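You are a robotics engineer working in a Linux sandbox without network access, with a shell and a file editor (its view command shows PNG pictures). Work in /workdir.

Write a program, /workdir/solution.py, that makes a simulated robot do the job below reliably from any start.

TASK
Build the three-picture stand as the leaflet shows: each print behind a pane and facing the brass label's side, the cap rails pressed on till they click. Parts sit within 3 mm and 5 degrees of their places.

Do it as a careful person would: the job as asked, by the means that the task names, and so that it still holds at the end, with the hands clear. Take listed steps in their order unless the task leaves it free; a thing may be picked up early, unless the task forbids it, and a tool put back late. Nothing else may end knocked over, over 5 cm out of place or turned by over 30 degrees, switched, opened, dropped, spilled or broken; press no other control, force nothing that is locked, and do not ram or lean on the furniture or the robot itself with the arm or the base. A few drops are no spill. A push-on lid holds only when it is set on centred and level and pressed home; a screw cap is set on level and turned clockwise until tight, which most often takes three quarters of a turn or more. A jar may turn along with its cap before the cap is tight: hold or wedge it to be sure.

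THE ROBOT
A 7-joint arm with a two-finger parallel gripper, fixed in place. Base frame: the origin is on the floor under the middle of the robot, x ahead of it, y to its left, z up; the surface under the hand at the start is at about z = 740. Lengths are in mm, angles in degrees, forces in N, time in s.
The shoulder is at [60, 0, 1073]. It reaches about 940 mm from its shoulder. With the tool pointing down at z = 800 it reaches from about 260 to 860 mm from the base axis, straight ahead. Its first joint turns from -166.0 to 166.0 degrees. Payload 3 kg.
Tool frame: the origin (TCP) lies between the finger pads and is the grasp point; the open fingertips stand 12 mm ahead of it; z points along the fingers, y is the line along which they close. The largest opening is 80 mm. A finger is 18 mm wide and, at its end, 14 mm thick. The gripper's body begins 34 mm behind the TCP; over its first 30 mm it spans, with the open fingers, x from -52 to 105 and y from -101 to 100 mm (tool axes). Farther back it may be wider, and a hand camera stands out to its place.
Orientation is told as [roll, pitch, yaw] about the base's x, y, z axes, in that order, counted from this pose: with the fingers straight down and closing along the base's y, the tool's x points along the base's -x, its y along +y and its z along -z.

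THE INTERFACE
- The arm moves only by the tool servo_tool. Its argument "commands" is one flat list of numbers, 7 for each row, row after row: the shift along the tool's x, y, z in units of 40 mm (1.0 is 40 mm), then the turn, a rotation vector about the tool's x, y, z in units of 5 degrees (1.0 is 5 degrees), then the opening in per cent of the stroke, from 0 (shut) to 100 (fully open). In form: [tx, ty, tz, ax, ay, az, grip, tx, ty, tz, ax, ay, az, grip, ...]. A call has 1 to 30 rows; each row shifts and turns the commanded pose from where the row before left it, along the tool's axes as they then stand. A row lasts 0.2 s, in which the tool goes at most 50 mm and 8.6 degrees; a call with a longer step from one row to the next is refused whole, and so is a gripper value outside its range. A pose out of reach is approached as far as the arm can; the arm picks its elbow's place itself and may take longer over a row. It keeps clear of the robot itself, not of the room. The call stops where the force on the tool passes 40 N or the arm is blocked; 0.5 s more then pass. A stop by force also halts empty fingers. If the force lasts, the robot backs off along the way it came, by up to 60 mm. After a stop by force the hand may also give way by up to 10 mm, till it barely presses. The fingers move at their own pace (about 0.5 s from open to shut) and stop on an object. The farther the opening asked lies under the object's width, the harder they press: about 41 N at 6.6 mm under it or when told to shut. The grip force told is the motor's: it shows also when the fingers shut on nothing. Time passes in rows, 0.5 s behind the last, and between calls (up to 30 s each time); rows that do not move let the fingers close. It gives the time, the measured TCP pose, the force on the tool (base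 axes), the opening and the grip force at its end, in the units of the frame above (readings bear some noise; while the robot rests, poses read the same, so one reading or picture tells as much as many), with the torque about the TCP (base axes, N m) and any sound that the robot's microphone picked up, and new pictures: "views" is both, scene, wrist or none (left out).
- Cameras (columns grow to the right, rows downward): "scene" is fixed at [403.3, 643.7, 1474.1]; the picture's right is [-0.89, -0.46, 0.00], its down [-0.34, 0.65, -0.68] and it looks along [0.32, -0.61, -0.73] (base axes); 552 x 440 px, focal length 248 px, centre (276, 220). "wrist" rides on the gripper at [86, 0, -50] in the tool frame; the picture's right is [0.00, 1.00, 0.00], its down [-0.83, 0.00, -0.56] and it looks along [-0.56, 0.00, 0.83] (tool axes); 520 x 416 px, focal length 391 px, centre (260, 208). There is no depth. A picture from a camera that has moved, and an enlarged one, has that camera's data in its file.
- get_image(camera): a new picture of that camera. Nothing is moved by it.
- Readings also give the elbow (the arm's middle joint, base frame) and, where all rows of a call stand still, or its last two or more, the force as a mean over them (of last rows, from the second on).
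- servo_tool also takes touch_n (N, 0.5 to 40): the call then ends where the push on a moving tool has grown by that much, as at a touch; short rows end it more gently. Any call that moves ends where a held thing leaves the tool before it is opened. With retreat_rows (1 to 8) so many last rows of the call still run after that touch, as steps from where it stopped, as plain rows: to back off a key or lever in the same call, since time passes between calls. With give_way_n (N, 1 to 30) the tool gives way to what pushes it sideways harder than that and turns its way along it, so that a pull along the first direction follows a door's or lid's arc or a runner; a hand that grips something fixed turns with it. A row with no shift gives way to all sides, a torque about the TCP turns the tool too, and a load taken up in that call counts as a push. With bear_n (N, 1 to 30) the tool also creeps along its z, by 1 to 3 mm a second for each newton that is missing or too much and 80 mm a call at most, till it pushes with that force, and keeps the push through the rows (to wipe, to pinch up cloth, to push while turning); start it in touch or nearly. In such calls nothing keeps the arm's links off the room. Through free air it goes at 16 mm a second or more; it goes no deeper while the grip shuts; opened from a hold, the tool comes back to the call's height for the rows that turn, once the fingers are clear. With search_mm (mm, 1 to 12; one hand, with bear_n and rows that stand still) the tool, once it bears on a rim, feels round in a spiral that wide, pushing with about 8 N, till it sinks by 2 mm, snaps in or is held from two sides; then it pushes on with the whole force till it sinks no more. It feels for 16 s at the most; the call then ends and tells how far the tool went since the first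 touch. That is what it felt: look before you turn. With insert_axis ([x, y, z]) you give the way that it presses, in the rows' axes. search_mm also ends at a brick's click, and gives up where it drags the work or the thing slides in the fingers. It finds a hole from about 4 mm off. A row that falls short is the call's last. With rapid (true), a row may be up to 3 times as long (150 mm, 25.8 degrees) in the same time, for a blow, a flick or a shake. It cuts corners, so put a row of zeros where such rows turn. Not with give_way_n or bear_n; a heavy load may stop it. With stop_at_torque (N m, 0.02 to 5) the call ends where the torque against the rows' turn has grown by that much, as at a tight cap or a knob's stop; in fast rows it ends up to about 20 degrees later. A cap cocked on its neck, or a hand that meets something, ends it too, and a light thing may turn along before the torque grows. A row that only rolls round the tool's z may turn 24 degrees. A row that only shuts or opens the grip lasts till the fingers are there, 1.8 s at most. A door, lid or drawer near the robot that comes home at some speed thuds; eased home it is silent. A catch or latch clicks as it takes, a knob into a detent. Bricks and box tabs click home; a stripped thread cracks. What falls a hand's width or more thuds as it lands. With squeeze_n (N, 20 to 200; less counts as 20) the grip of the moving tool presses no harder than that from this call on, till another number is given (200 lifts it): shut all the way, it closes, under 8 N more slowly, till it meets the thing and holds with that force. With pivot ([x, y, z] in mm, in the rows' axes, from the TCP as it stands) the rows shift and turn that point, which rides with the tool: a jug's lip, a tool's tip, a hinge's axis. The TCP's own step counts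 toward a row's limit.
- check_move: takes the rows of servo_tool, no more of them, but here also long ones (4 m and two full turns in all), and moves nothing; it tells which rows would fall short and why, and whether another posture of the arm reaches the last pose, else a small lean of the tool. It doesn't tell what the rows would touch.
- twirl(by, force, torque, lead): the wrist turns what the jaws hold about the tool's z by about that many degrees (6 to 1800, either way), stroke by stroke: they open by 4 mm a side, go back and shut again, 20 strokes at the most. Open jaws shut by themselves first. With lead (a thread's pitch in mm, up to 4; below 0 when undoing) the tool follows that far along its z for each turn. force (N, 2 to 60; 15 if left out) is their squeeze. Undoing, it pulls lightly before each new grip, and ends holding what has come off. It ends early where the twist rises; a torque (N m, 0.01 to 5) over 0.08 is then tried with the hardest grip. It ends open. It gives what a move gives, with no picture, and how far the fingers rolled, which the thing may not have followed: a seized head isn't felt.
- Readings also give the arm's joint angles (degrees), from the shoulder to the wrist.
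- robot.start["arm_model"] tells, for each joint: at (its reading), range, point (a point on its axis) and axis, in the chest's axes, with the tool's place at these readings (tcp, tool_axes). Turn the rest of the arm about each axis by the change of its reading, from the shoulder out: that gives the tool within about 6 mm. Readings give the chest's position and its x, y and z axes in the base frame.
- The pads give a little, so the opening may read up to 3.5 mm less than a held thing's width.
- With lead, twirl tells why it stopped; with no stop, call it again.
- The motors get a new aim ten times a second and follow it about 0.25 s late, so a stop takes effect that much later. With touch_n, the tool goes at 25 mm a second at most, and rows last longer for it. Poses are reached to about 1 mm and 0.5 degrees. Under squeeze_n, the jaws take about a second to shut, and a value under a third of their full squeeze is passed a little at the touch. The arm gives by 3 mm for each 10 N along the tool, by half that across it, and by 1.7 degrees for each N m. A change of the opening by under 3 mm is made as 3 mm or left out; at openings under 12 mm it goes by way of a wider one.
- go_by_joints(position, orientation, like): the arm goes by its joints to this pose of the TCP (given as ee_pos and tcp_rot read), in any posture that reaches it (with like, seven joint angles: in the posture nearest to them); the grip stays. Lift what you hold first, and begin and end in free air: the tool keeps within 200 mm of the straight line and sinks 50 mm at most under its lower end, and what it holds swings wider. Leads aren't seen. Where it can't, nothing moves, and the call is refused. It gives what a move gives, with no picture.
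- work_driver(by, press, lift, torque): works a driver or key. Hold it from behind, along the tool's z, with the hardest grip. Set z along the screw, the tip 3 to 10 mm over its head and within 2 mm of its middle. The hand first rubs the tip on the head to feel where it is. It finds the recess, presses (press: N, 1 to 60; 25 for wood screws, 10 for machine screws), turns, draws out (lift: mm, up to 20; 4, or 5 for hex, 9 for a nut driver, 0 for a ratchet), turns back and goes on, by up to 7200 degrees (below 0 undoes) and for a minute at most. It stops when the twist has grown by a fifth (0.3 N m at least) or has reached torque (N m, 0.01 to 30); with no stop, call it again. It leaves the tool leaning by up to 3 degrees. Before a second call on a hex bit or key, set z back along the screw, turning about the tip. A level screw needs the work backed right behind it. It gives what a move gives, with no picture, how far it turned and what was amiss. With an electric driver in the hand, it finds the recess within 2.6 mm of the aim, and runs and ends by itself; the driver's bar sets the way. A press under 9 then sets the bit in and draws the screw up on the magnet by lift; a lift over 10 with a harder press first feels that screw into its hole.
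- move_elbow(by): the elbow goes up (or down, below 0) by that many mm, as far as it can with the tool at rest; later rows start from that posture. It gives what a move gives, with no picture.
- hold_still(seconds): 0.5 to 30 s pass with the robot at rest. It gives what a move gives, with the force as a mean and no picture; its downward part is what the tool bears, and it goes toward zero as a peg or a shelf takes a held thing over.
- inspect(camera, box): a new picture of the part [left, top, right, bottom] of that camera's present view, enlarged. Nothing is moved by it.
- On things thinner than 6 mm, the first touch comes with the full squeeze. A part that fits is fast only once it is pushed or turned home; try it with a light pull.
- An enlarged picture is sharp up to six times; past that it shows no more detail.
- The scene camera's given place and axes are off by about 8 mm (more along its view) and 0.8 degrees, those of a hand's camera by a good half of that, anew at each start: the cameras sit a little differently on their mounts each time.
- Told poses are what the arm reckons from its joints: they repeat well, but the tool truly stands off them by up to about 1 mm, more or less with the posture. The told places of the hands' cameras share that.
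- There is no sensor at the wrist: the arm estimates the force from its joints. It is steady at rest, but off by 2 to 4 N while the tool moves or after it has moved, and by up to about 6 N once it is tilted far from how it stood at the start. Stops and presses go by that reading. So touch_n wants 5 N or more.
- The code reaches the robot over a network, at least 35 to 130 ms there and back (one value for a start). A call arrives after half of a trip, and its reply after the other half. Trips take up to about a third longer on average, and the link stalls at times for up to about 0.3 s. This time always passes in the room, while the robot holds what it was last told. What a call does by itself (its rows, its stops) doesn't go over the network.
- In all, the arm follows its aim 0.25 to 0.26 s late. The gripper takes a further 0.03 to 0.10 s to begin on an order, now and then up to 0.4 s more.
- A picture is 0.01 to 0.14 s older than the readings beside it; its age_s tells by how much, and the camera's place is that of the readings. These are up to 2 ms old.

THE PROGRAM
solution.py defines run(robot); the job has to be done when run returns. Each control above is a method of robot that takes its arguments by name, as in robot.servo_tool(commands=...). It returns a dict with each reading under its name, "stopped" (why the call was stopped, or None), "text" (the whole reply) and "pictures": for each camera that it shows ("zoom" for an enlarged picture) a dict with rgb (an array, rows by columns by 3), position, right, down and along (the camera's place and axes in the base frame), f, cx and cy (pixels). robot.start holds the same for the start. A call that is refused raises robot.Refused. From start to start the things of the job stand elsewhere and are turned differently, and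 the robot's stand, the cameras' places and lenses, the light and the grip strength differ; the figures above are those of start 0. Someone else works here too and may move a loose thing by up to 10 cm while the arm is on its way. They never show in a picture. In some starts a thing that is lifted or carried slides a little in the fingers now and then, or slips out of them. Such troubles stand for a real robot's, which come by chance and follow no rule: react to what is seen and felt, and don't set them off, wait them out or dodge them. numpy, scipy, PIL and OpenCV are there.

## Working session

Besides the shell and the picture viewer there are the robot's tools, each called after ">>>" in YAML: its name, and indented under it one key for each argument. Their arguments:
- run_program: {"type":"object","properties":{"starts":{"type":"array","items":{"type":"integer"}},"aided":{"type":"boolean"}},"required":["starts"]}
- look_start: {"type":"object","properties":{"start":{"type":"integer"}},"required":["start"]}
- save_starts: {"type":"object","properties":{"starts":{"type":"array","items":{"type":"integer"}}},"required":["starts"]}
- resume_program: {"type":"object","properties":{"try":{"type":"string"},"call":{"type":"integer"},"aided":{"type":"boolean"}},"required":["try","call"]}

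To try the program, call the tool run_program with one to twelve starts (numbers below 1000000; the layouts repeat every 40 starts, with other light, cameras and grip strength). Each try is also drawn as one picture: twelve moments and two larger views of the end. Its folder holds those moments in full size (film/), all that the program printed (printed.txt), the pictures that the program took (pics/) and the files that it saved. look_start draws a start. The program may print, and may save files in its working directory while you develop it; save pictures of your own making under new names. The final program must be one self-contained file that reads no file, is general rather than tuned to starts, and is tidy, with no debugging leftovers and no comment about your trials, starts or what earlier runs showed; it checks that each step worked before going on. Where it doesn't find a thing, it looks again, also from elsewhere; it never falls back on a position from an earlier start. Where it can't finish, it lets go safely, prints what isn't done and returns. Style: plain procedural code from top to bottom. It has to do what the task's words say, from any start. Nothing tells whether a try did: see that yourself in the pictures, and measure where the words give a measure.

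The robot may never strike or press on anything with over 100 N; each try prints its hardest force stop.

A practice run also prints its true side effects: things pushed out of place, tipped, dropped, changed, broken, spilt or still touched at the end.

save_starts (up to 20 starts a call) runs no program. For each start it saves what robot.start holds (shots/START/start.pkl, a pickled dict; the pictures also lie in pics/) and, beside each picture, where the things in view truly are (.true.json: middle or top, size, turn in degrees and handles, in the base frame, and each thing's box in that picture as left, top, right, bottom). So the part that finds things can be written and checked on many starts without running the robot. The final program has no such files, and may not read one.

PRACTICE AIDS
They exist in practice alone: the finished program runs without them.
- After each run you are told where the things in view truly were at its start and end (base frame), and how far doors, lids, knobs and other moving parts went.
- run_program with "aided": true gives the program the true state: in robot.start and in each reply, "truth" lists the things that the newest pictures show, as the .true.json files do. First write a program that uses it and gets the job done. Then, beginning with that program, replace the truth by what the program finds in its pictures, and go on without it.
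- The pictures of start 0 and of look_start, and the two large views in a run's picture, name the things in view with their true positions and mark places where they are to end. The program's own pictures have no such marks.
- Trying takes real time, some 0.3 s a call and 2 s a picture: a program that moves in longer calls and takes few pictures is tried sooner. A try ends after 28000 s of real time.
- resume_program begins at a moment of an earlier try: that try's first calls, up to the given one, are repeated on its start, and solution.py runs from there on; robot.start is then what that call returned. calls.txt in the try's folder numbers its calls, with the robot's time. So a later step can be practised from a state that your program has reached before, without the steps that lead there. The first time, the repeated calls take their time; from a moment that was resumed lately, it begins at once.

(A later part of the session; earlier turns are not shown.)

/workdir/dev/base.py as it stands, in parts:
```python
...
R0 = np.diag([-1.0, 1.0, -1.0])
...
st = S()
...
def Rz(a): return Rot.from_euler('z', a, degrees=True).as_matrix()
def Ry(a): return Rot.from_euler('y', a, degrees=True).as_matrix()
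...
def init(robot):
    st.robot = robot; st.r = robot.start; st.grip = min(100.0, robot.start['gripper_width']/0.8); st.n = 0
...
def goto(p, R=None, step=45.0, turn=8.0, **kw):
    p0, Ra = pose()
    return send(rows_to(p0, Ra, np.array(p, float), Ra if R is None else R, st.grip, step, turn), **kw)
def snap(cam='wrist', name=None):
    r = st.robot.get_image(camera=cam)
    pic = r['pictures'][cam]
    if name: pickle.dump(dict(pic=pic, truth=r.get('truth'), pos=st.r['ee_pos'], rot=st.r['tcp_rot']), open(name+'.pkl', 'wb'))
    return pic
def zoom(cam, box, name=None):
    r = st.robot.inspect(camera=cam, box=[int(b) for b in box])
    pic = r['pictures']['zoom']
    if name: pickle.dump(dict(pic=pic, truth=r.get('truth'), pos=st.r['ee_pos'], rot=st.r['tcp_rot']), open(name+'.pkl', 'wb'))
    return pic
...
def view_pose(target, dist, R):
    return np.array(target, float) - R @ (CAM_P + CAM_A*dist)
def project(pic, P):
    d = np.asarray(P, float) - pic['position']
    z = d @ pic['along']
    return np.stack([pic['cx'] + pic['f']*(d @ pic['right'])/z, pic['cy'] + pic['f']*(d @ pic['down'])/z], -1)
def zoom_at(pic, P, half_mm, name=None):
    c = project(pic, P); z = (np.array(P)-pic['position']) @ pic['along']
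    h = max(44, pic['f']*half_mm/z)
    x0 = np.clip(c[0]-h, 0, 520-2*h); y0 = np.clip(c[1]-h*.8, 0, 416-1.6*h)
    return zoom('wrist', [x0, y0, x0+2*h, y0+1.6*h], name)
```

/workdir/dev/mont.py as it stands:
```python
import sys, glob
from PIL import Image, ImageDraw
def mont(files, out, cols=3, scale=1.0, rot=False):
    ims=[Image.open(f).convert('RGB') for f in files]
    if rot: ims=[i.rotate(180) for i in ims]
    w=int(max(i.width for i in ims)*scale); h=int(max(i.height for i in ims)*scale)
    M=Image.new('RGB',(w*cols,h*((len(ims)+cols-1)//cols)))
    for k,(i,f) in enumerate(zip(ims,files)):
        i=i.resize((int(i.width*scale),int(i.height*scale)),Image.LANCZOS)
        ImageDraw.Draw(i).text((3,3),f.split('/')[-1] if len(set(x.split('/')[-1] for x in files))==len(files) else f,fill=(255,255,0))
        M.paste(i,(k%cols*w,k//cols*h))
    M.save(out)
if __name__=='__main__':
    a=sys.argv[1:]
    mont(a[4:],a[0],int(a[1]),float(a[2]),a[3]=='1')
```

```bash
cd /workdir; cat > dev/e1.py <<'E'
def szoom(P,half,name=None):
    pic=st.robot.start['pictures']['scene']
    c=project(pic,P); z=(np.array(P)-pic['position'])@pic['along']; h=max(46,pic['f']*half/z)
    return zoom('scene',[c[0]-h,c[1]-h*.8,c[0]+h,c[1]+h*.8],name)
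def run(robot):
    init(robot)
    P=np.array([560,330,1200.])
    goto(P,R0); szoom(P+[0,0,50],170,'h0')
    goto(P,Rz(90)@R0); szoom(P+[0,0,50],170,'h1')
    goto(P,Rz(90)@Ry(-60)@R0); szoom(P,170,'h2')
    goto(P,Rz(60)@Ry(-60)@R0); szoom(P,170,'h3')
    goto([560,85,1000],R0)
    R=Ry(34)@R0
    goto(view_pose([682,85,780],250,R),R)
    p=snap('wrist','p_top')
    zoom_at(p,[682,85,780],60,'p_top_z')
    zoom_at(p,[682,135,780],20,'p_top_z1')
    goto(view_pose([682,240,780],220,R),R)
    p=snap('wrist','p_top2')
    zoom_at(p,[682,240,780],45,'p_top2_z')
    zoom_at(p,[682,250,780],20,'p_top2_z1')
    goto(view_pose([628,350,849],200,R),R)
    p=snap('wrist','s_top')
    zoom_at(p,[628,350,849],45,'s_top_z')
    goto(view_pose([628,460,849],200,R),R)
    p=snap('wrist','g_top')
    zoom_at(p,[628,460,849],45,'g_top_z')
    R=Rz(90)@R0
    goto([628,350,1000],R)
    goto([628,350,900],R)
    p=snap('wrist','s_side')
    zoom_at(p,[628,320,770],20,'s_side_z')
    zoom_at(p,[628,430,770],20,'s_side_z1')
    goto([682,185,900],R)
    p=snap('wrist','p_side')
    zoom_at(p,[682,240,780],30,'p_side_z')
    print(st.r['text'])
E
cat dev/base.py dev/e1.py > solution.py
```

```text
(no output)
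```

>>> run_program:
  starts: [0]

```text
start 0: the program ran to its end; ended at 28 s after 31 calls; force stops 0; side effects: none; picture: runs/006_start0/film.png
truly, at the start (base frame, mm): grooved gilt frame middle [737.0, -180.0, 808.0], turned -90.0 degrees; red flower print middle [628.0, 350.0, 799.0], turned -90.0 degrees; acrylic pane middle [738.0, 460.0, 799.0], turned -90.0 degrees; grooved gilt frame middle [627.0, -180.0, 808.0], turned -90.0 degrees; blue flower print middle [518.0, 350.0, 799.0], turned -90.0 degrees; acrylic pane middle [628.0, 460.0, 799.0], turned -90.0 degrees; grooved gilt frame middle [517.0, -180.0, 808.0], turned -90.0 degrees; yellow flower print middle [738.0, 350.0, 799.0], turned -90.0 degrees; acrylic pane middle [518.0, 460.0, 799.0], turned -90.0 degrees; brass pillar middle [707.0, -290.0, 810.0], turned -90.0 degrees; brass pillar middle [607.0, -290.0, 810.0], turned -90.0 degrees; cap rail middle [528.0, 216.0, 756.0], turned 107.0 degrees; cap rail middle [539.0, 64.0, 756.0], turned 57.0 degrees; cap rail middle [532.0, -58.0, 756.0], turned -38.0 degrees; mantel job board middle [627.0, 85.0, 754.0], turned -90.0 degrees; walnut plinth middle [682.0, 85.0, 764.0], turned -90.0 degrees
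truly, at the end (base frame, mm): red flower print middle [628.0, 350.0, 799.0], turned -90.0 degrees; acrylic pane middle [738.0, 460.0, 799.0], turned -90.0 degrees; blue flower print middle [518.0, 350.0, 799.0], turned -90.0 degrees; acrylic pane middle [628.0, 460.0, 799.0], turned -90.0 degrees; grooved gilt frame middle [517.0, -180.0, 808.0], turned -90.0 degrees; yellow flower print middle [738.0, 350.0, 799.0], turned -90.0 degrees; acrylic pane middle [518.0, 460.0, 799.0], turned -90.0 degrees; cap rail middle [528.0, 216.0, 756.0], turned 107.0 degrees; cap rail middle [539.0, 64.0, 756.0], turned 57.0 degrees; cap rail middle [532.0, -58.0, 756.0], turned -38.0 degrees; walnut plinth middle [682.0, 85.0, 764.0], turned -90.0 degrees; mantel job board middle [627.0, 85.0, 754.0], turned -90.0 degrees; leaflet middle [994.0, -15.0, 873.0], turned -106.0 degrees
t: 28.1
ee_pos: [682.5, 186.2, 900.7]
tcp_rot: [-0.2, 0.2, 90.1]
wrist_force: [2.0, -1.9, 1.2]
moment: [0.06, 0.3, 0.08]
gripper_width: 79.9
finger_force: 0.2
joint angles: [-3.3, 30.9, 22.1, 103.9, -15.4, 48.0, -63.7]
elbow: [289.0, 18.0, 1304.9]
joints allow a turn about the tool's z of: [220.0, -160.0]
chest position: [-0.1, -0.1, 1072.9]
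chest axes: [[1.0, 0.0, 0.0], [0.0, 1.0, 0.0], [0.0, 0.0, 1.0]]
```

```bash
cd /workdir/runs/006_start0/pics; ls *.png | tr '\n' ' '; f=($(ls *.png | tail -n +3)); python3 /workdir/dev/mont.py /tmp/m1.png 2 1 0 ${f[@]:0:4};  python3 /workdir/dev/mont.py /tmp/m2.png 3 1 0 ${f[@]:4:6}; python3 /workdir/dev/mont.py /tmp/m3.png 3 1 0 ${f[@]:10:9}
```

```text
000_scene.png 000_wrist.png 002_zoom.png 005_zoom.png 007_zoom.png 009_zoom.png 013_wrist.png 014_zoom.png 015_zoom.png 017_wrist.png 018_zoom.png 019_zoom.png 022_wrist.png 023_zoom.png 025_wrist.png 026_zoom.png 030_wrist.png 031_zoom.png 032_zoom.png 034_wrist.png 035_zoom.png 
```

View /tmp/m1.png

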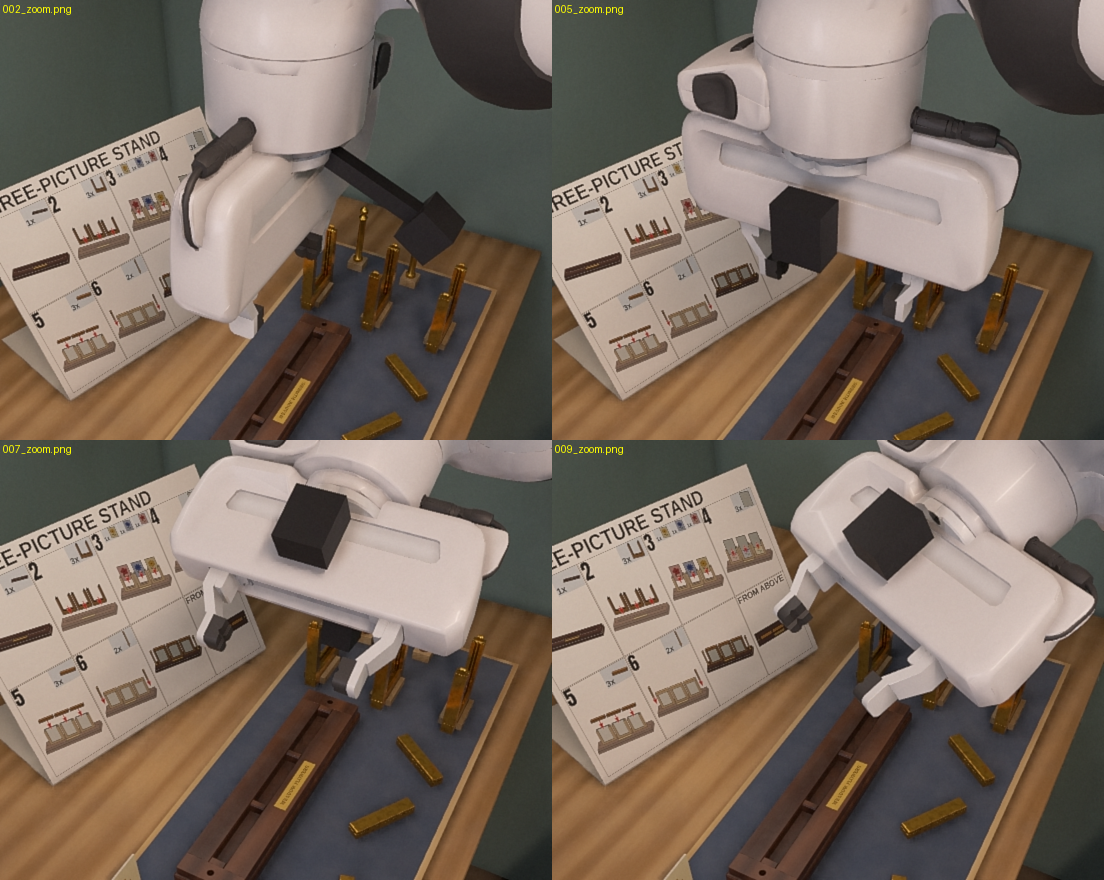

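View /tmp/m2.png

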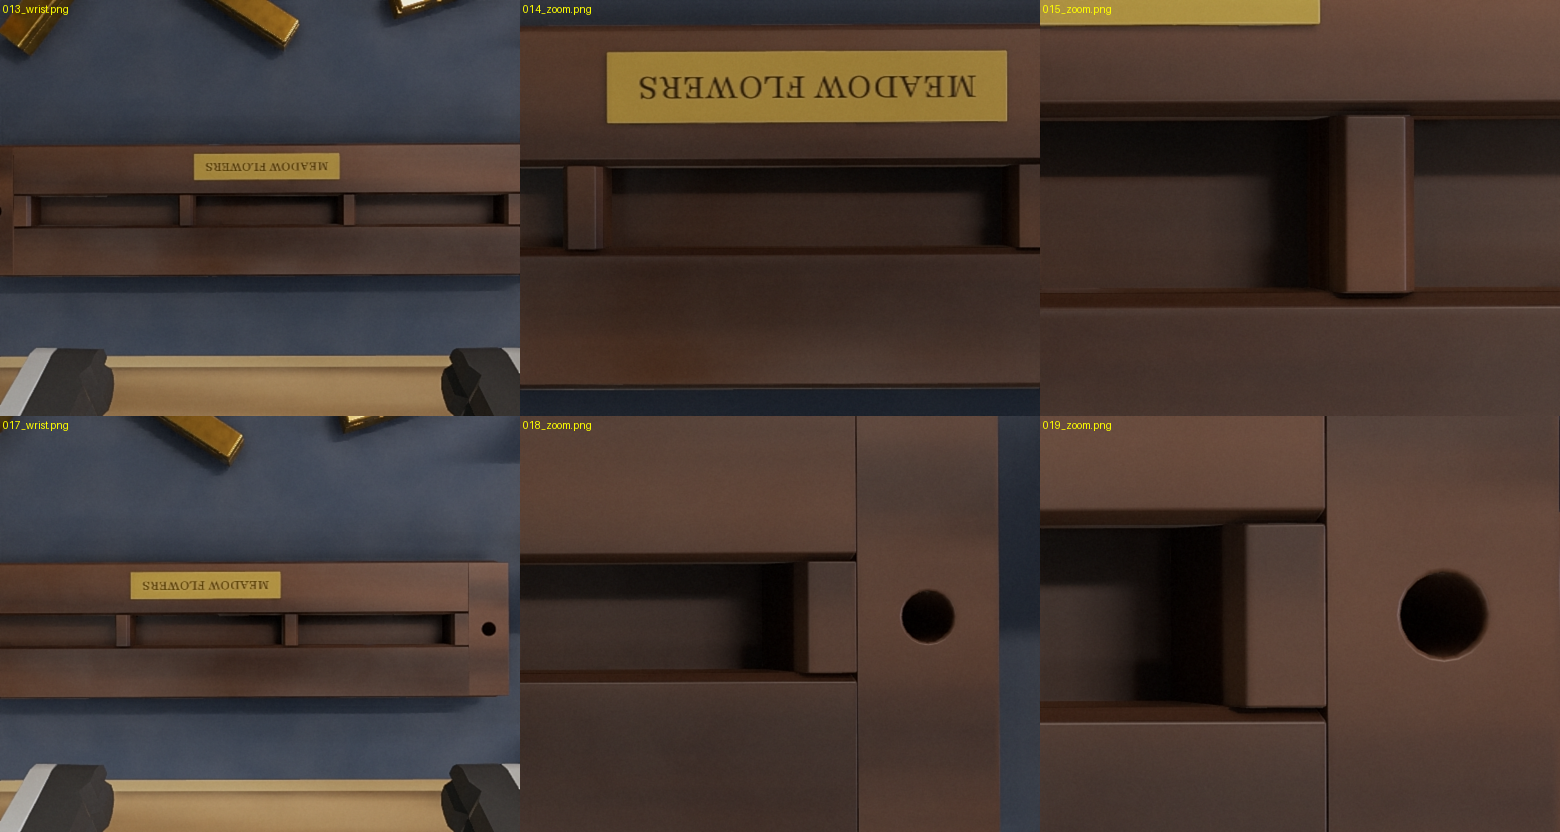

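View /tmp/m3.png

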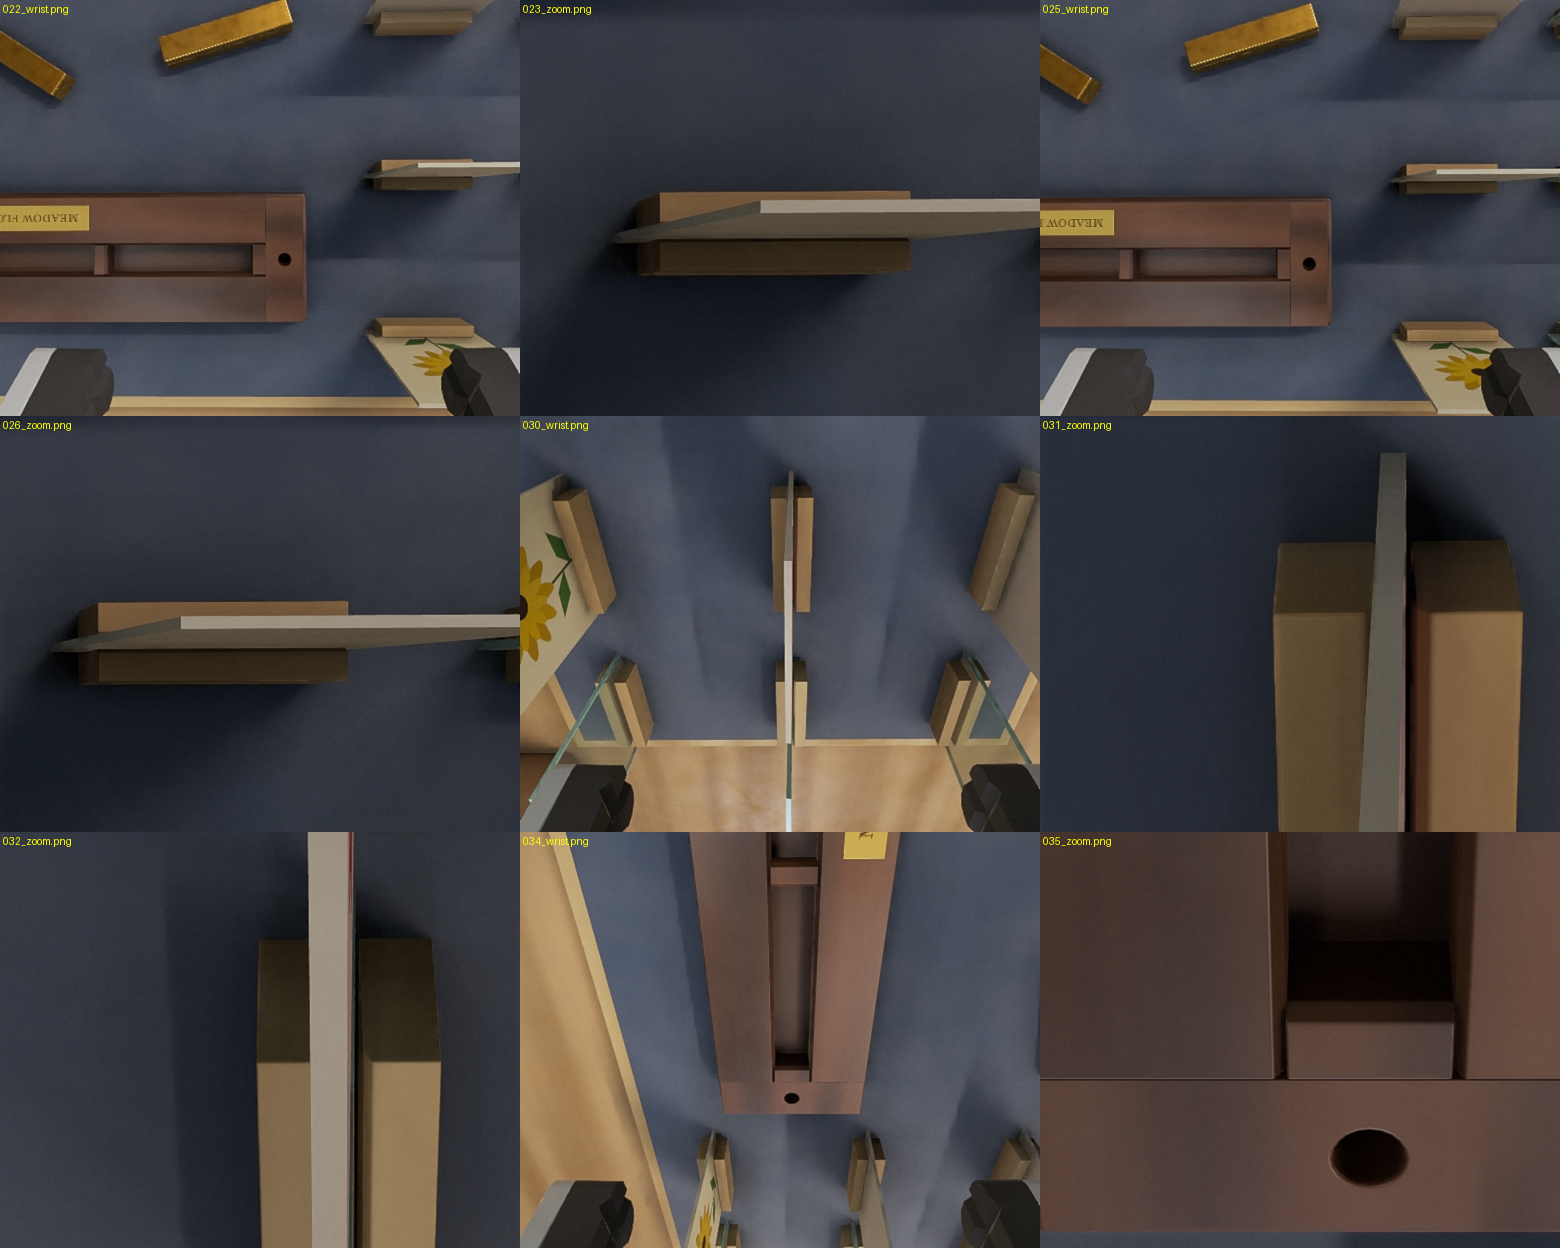

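```bash
cd /workdir; cat > dev/board.py <<'E'
def logs(rgb):
    return np.log(np.asarray(rgb, np.float32) + 8.0)
def sample(img, xy):
    xy = np.asarray(xy, np.float32)
    return cv2.remap(img, xy[..., 0], xy[..., 1], cv2.INTER_LINEAR, borderMode=cv2.BORDER_CONSTANT, borderValue=[np.nan]*4)
def find_board(pic):
    L = logs(pic['rgb']); blue = np.clip(L[..., 2] - L[..., 0], -0.5, 0.15)
    best = (-9, None, None); cell = 5.0
    g = np.arange(-1300, 1300, cell)
    U, V = np.meshgrid(g, g)
    def score(yaw):
        P = np.stack([U, V, np.full_like(U, 749.0)], -1) @ Rz(yaw).T
        ok = (P - pic['position']) @ pic['along'] > 50
        im = sample(blue, project(pic, P)); im[~ok] = np.nan
        im = np.nan_to_num(im, nan=-0.15)
        a, b = (168, 62), (180, 74)
        inner = cv2.boxFilter(im, -1, a, normalize=False); outer = cv2.boxFilter(im, -1, b, normalize=False)
        s = inner/(a[0]*a[1]) - (outer-inner)/(b[0]*b[1]-a[0]*a[1])
        i, j = np.unravel_index(np.argmax(s), s.shape)
        return float(s[i, j]), Rz(yaw) @ [g[j]-cell/2, g[i]-cell/2, 749.0], yaw
    best = max((score(y) for y in range(0, 180, 4)), key=lambda r: r[0])
    best = max((score(y) for y in best[2] + np.arange(-3, 3.1, 0.5)), key=lambda r: r[0])
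    s, c, yaw = best
    if (Rz(yaw) @ [0, 1, 0]) @ c < 0: yaw -= 180
    return s, c, yaw
E
cat > dev/truth.py <<'E'
import json, numpy as np
def board_truth(s):
    T=json.load(open(f'/workdir/shots/{s%40}/pics/000_scene.true.json'))['things']
    b=[t for t in T if 'frame' in t['name']]
    c=np.mean([t['centre'] for t in b],0); yaw=b[0]['yaw']
    a=np.radians(yaw); c[:2]-=265*np.array([np.cos(a),np.sin(a)]); c[2]=749
    return c,yaw
E
cat > /tmp/t.py <<'E'
exec(open('dev/base.py').read()); exec(open('dev/board.py').read()); exec(open('dev/truth.py').read())
for s in range(40):
    d=pickle.load(open(f'shots/{s}/start.pkl','rb')); t=time.time()
    sc,c,yaw=find_board(d['pictures']['scene']); c0,y0=board_truth(s)
    print(s,round(sc,2),(Rz(y0).T@(c-c0)).round(),yaw-y0,round(time.time()-t,1), end=' | ')
E
python3 /tmp/t.py
```

```text
0 0.33 [13. 10.  0.] 0.0 0.6 | 1 0.35 [ -3. -10.   0.] 0.5 0.6 | 2 0.36 [-7. -9.  0.] 0.0 0.6 | 3 0.32 [ 3. 10.  0.] 0.5 0.6 | 4 0.34 [-7.  0.  0.] -0.5 0.6 | 5 0.35 [21.  5.  0.] 0.5 0.6 | 6 0.39 [-2. 10.  0.] 0.0 0.6 | 7 0.43 [-13.   1.   0.] 0.0 0.6 | 8 0.39 [-14.   4.   0.] 1.0 0.6 | 9 0.38 [13.  1.  0.] -0.5 0.6 | 10 0.3 [7. 1. 0.] 0.0 0.6 | 11 0.39 [-12.  -5.   0.] 0.5 0.7 | 12 0.37 [-8.  6.  0.] 0.5 0.6 | 13 0.42 [-12.   1.   0.] -0.5 0.7 | 14 0.36 [12. -9.  0.] -0.5 0.7 | 15 0.34 [-8.  1.  0.] 0.0 0.7 | 16 0.36 [-12.  -4.   0.] 0.0 0.7 | 17 0.42 [-7. -5.  0.] 0.5 0.6 | 18 0.43 [2. 6. 0.] 0.0 0.6 | 19 0.41 [-12.  10.   0.] 0.5 0.6 | 20 0.38 [-3. 10.  0.] 0.5 0.5 | 21 0.36 [7. 6. 0.] 0.0 0.6 | 22 0.36 [ 8. -4.  0.] 0.0 0.6 | 23 0.36 [8. 1. 0.] -0.5 0.6 | 24 0.42 [ 7. -4.  0.] 0.0 0.6 | 25 0.37 [ 8. -4.  0.] 0.0 0.6 | 26 0.38 [-3. -4.  0.] -0.5 0.6 | 27 0.42 [ 2. 10.  0.] 0.5 0.6 | 28 0.44 [3. 5. 0.] 0.0 0.6 | 29 0.38 [-17.  -4.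   0.] -0.5 0.6 | 30 0.36 [-18.  -4.   0.] 0.5 0.6 | 31 0.21 [ 10. 667.   0.] 89.0 0.6 | 32 0.34 [12.  5.  0.] 0.5 0.6 | 33 0.36 [-3. -4.  0.] 0.0 0.6 | 34 0.32 [ 12. -14.   0.] 0.0 0.6 | 35 0.31 [ 1. 15.  0.] 0.5 0.6 | 36 0.38 [3. 1. 0.] 0.0 0.6 | 37 0.36 [-2. 11.  0.] -0.5 0.6 | 38 0.37 [-17. -25.   0.] 0.5 0.6 | 39 0.4 [ 7. -4.  0.] -0.5 0.6 | 
```

```bash
cd /workdir; cat > dev/board.py <<'E'
def logs(rgb):
    return np.log(np.asarray(rgb, np.float32) + 8.0)
def sample(img, xy):
    xy = np.asarray(xy, np.float32)
    return cv2.remap(img, xy[..., 0], xy[..., 1], cv2.INTER_LINEAR, borderMode=cv2.BORDER_CONSTANT, borderValue=[np.nan]*4)
def find_board(pic):
    L = logs(pic['rgb']); blue = np.clip(L[..., 2] - L[..., 0], -0.4, 0.15)
    cell = 5.0
    g = np.arange(-1300, 1300, cell)
    U, V = np.meshgrid(g, g)
    def score(yaw):
        P = np.stack([U, V, np.full_like(U, 749.0)], -1) @ Rz(yaw).T
        ok = (P - pic['position']) @ pic['along'] > 50
        im = sample(blue, project(pic, P)); im[~ok] = np.nan
        im = np.nan_to_num(im, nan=-0.15)
        long, short = cv2.blur(im, (165, 5)), cv2.blur(im, (5, 59))
        sides = [np.roll(long, 28*k, 0) - np.roll(long, 34*k, 0) for k in (-1, 1)]
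        sides += [np.roll(short, 81*k, 1) - np.roll(short, 87*k, 1) for k in (-1, 1)]
        s = (np.mean(sides, 0) + np.min(sides, 0)) / 2 + 0.3*np.minimum(cv2.blur(im, (165, 59)), 0)
        i, j = np.unravel_index(np.argmax(s), s.shape)
        return float(s[i, j]), Rz(yaw) @ [g[j], g[i], 749.0], yaw
    best = max((score(y) for y in range(0, 180, 3)), key=lambda r: r[0])
    best = max((score(y) for y in best[2] + np.arange(-2, 2.1, 0.5)), key=lambda r: r[0])
    s, c, yaw = best
    if (Rz(yaw) @ [0, 1, 0]) @ c < 0: yaw -= 180
    return s, c, yaw
E
python3 /tmp/t.py
cat > dev/e1.py <<'E'
def run(robot):
    init(robot)
    s,c,yaw=find_board(robot.start['pictures']['scene'])
    B=Rz(yaw); W=lambda u,v,z: c+B@[u,v,z-749]
    def T(turn,tilt=0): return Rz(yaw+90+turn)@Ry(tilt)@R0
    pickle.dump((c,yaw),open('board.pkl','wb'))
    goto(W(0,-70,1130),T(0,-22)); p=snap('wrist','leaf')
    print(st.r['ee_pos'],W(0,-70,1130))
    zoom('wrist',[100,130,420,386],'leafz')
    k=0
    for tgt,dist,turn,tilt in [((0,55),330,0,0),((0,40),200,0,0),((0,40),220,0,25),((0,40),220,-70,0),((0,40),220,45,0),((0,40),220,90,0),((0,40),220,130,0),((100,55),220,90,0),((-100,55),220,90,0),((0,40),300,90,0)]:
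        R=T(turn,tilt); P=view_pose(W(*tgt,780),dist,R)
        goto(P,R); print(np.round(st.r['ee_pos']-P,1), st.r['joint angles'])
        snap('wrist',f'cal{k}'); k+=1
E
cat dev/base.py dev/board.py dev/e1.py > solution.py
```

```text
0 0.22 [16.  9.  0.] -0.5 0.8 | 1 0.25 [-6. -7.  0.] 0.5 0.8 | 2 0.32 [ -5. -11.   0.] -0.5 0.8 | 3 0.22 [11. 12.  0.] 1.0 0.8 | 4 0.23 [-5. -3.  0.] -1.0 0.8 | 5 0.25 [29.  3.  0.] 0.5 0.8 | 6 0.37 [-5. 12.  0.] -0.5 0.8 | 7 0.42 [-11.   1.   0.] 1.0 0.7 | 8 0.32 [-16.   2.   0.] 0.5 0.8 | 9 0.35 [5. 4. 0.] -0.5 0.7 | 10 0.19 [10. -1.  0.] -0.5 0.8 | 11 0.3 [-20.  -8.   0.] 0.5 0.8 | 12 0.28 [-10.   3.   0.] 0.5 0.9 | 13 0.4 [-10.  -2.   0.] -0.5 0.9 | 14 0.3 [15. -7.  0.] -0.5 0.9 | 15 0.26 [-5.  3.  0.] 0.0 0.9 | 16 0.29 [-15.  -2.   0.] 0.0 0.9 | 17 0.35 [-4. -7.  0.] 0.5 0.8 | 18 0.39 [5. 3. 0.] 0.0 0.9 | 19 0.26 [-20.   8.   0.] 0.0 0.9 | 20 0.32 [-1. 12.  0.] 0.5 0.9 | 21 0.3 [10.  3.  0.] 0.0 0.9 | 22 0.28 [ 5. -6.  0.] -0.5 0.9 | 23 0.26 [22. -2.  0.] -1.0 0.9 | 24 0.34 [ 9. -2.  0.] 0.5 0.9 | 25 0.31 [11. -7.  0.] 1.0 0.9 | 26 0.33 [-5. -6.  0.] -0.5 0.9 | 27 0.39 [-0.  8.  0.] 0.0 0.8 | 28 0.41 [0. 8. 0.] 0.0 0.8 | 29 0.2 [-15.  -5.   0.] -1.0 0.8 | 30 0.21 [-20.  -2.   0.] 0.0 0.8 | 31 0.12 [-5.  8.  0.] 0.0 0.8 | 32 0.26 [19.  2.  0.] 0.5 0.8 | 33 0.23 [-5. -2.  0.] 0.0 0.7 | 34 0.2 [ 25. -12.   0.] 0.5 0.8 | 35 0.16 [-5. 13.  0.] 0.0 0.8 | 36 0.39 [ 0. -3.  0.] 0.5 0.8 | 37 0.3 [ 1. 13.  0.] -0.5 0.8 | 38 0.34 [-20. -27.   0.] 0.0 0.8 | 39 0.38 [10. -1.  0.] -0.5 0.8 | 
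```

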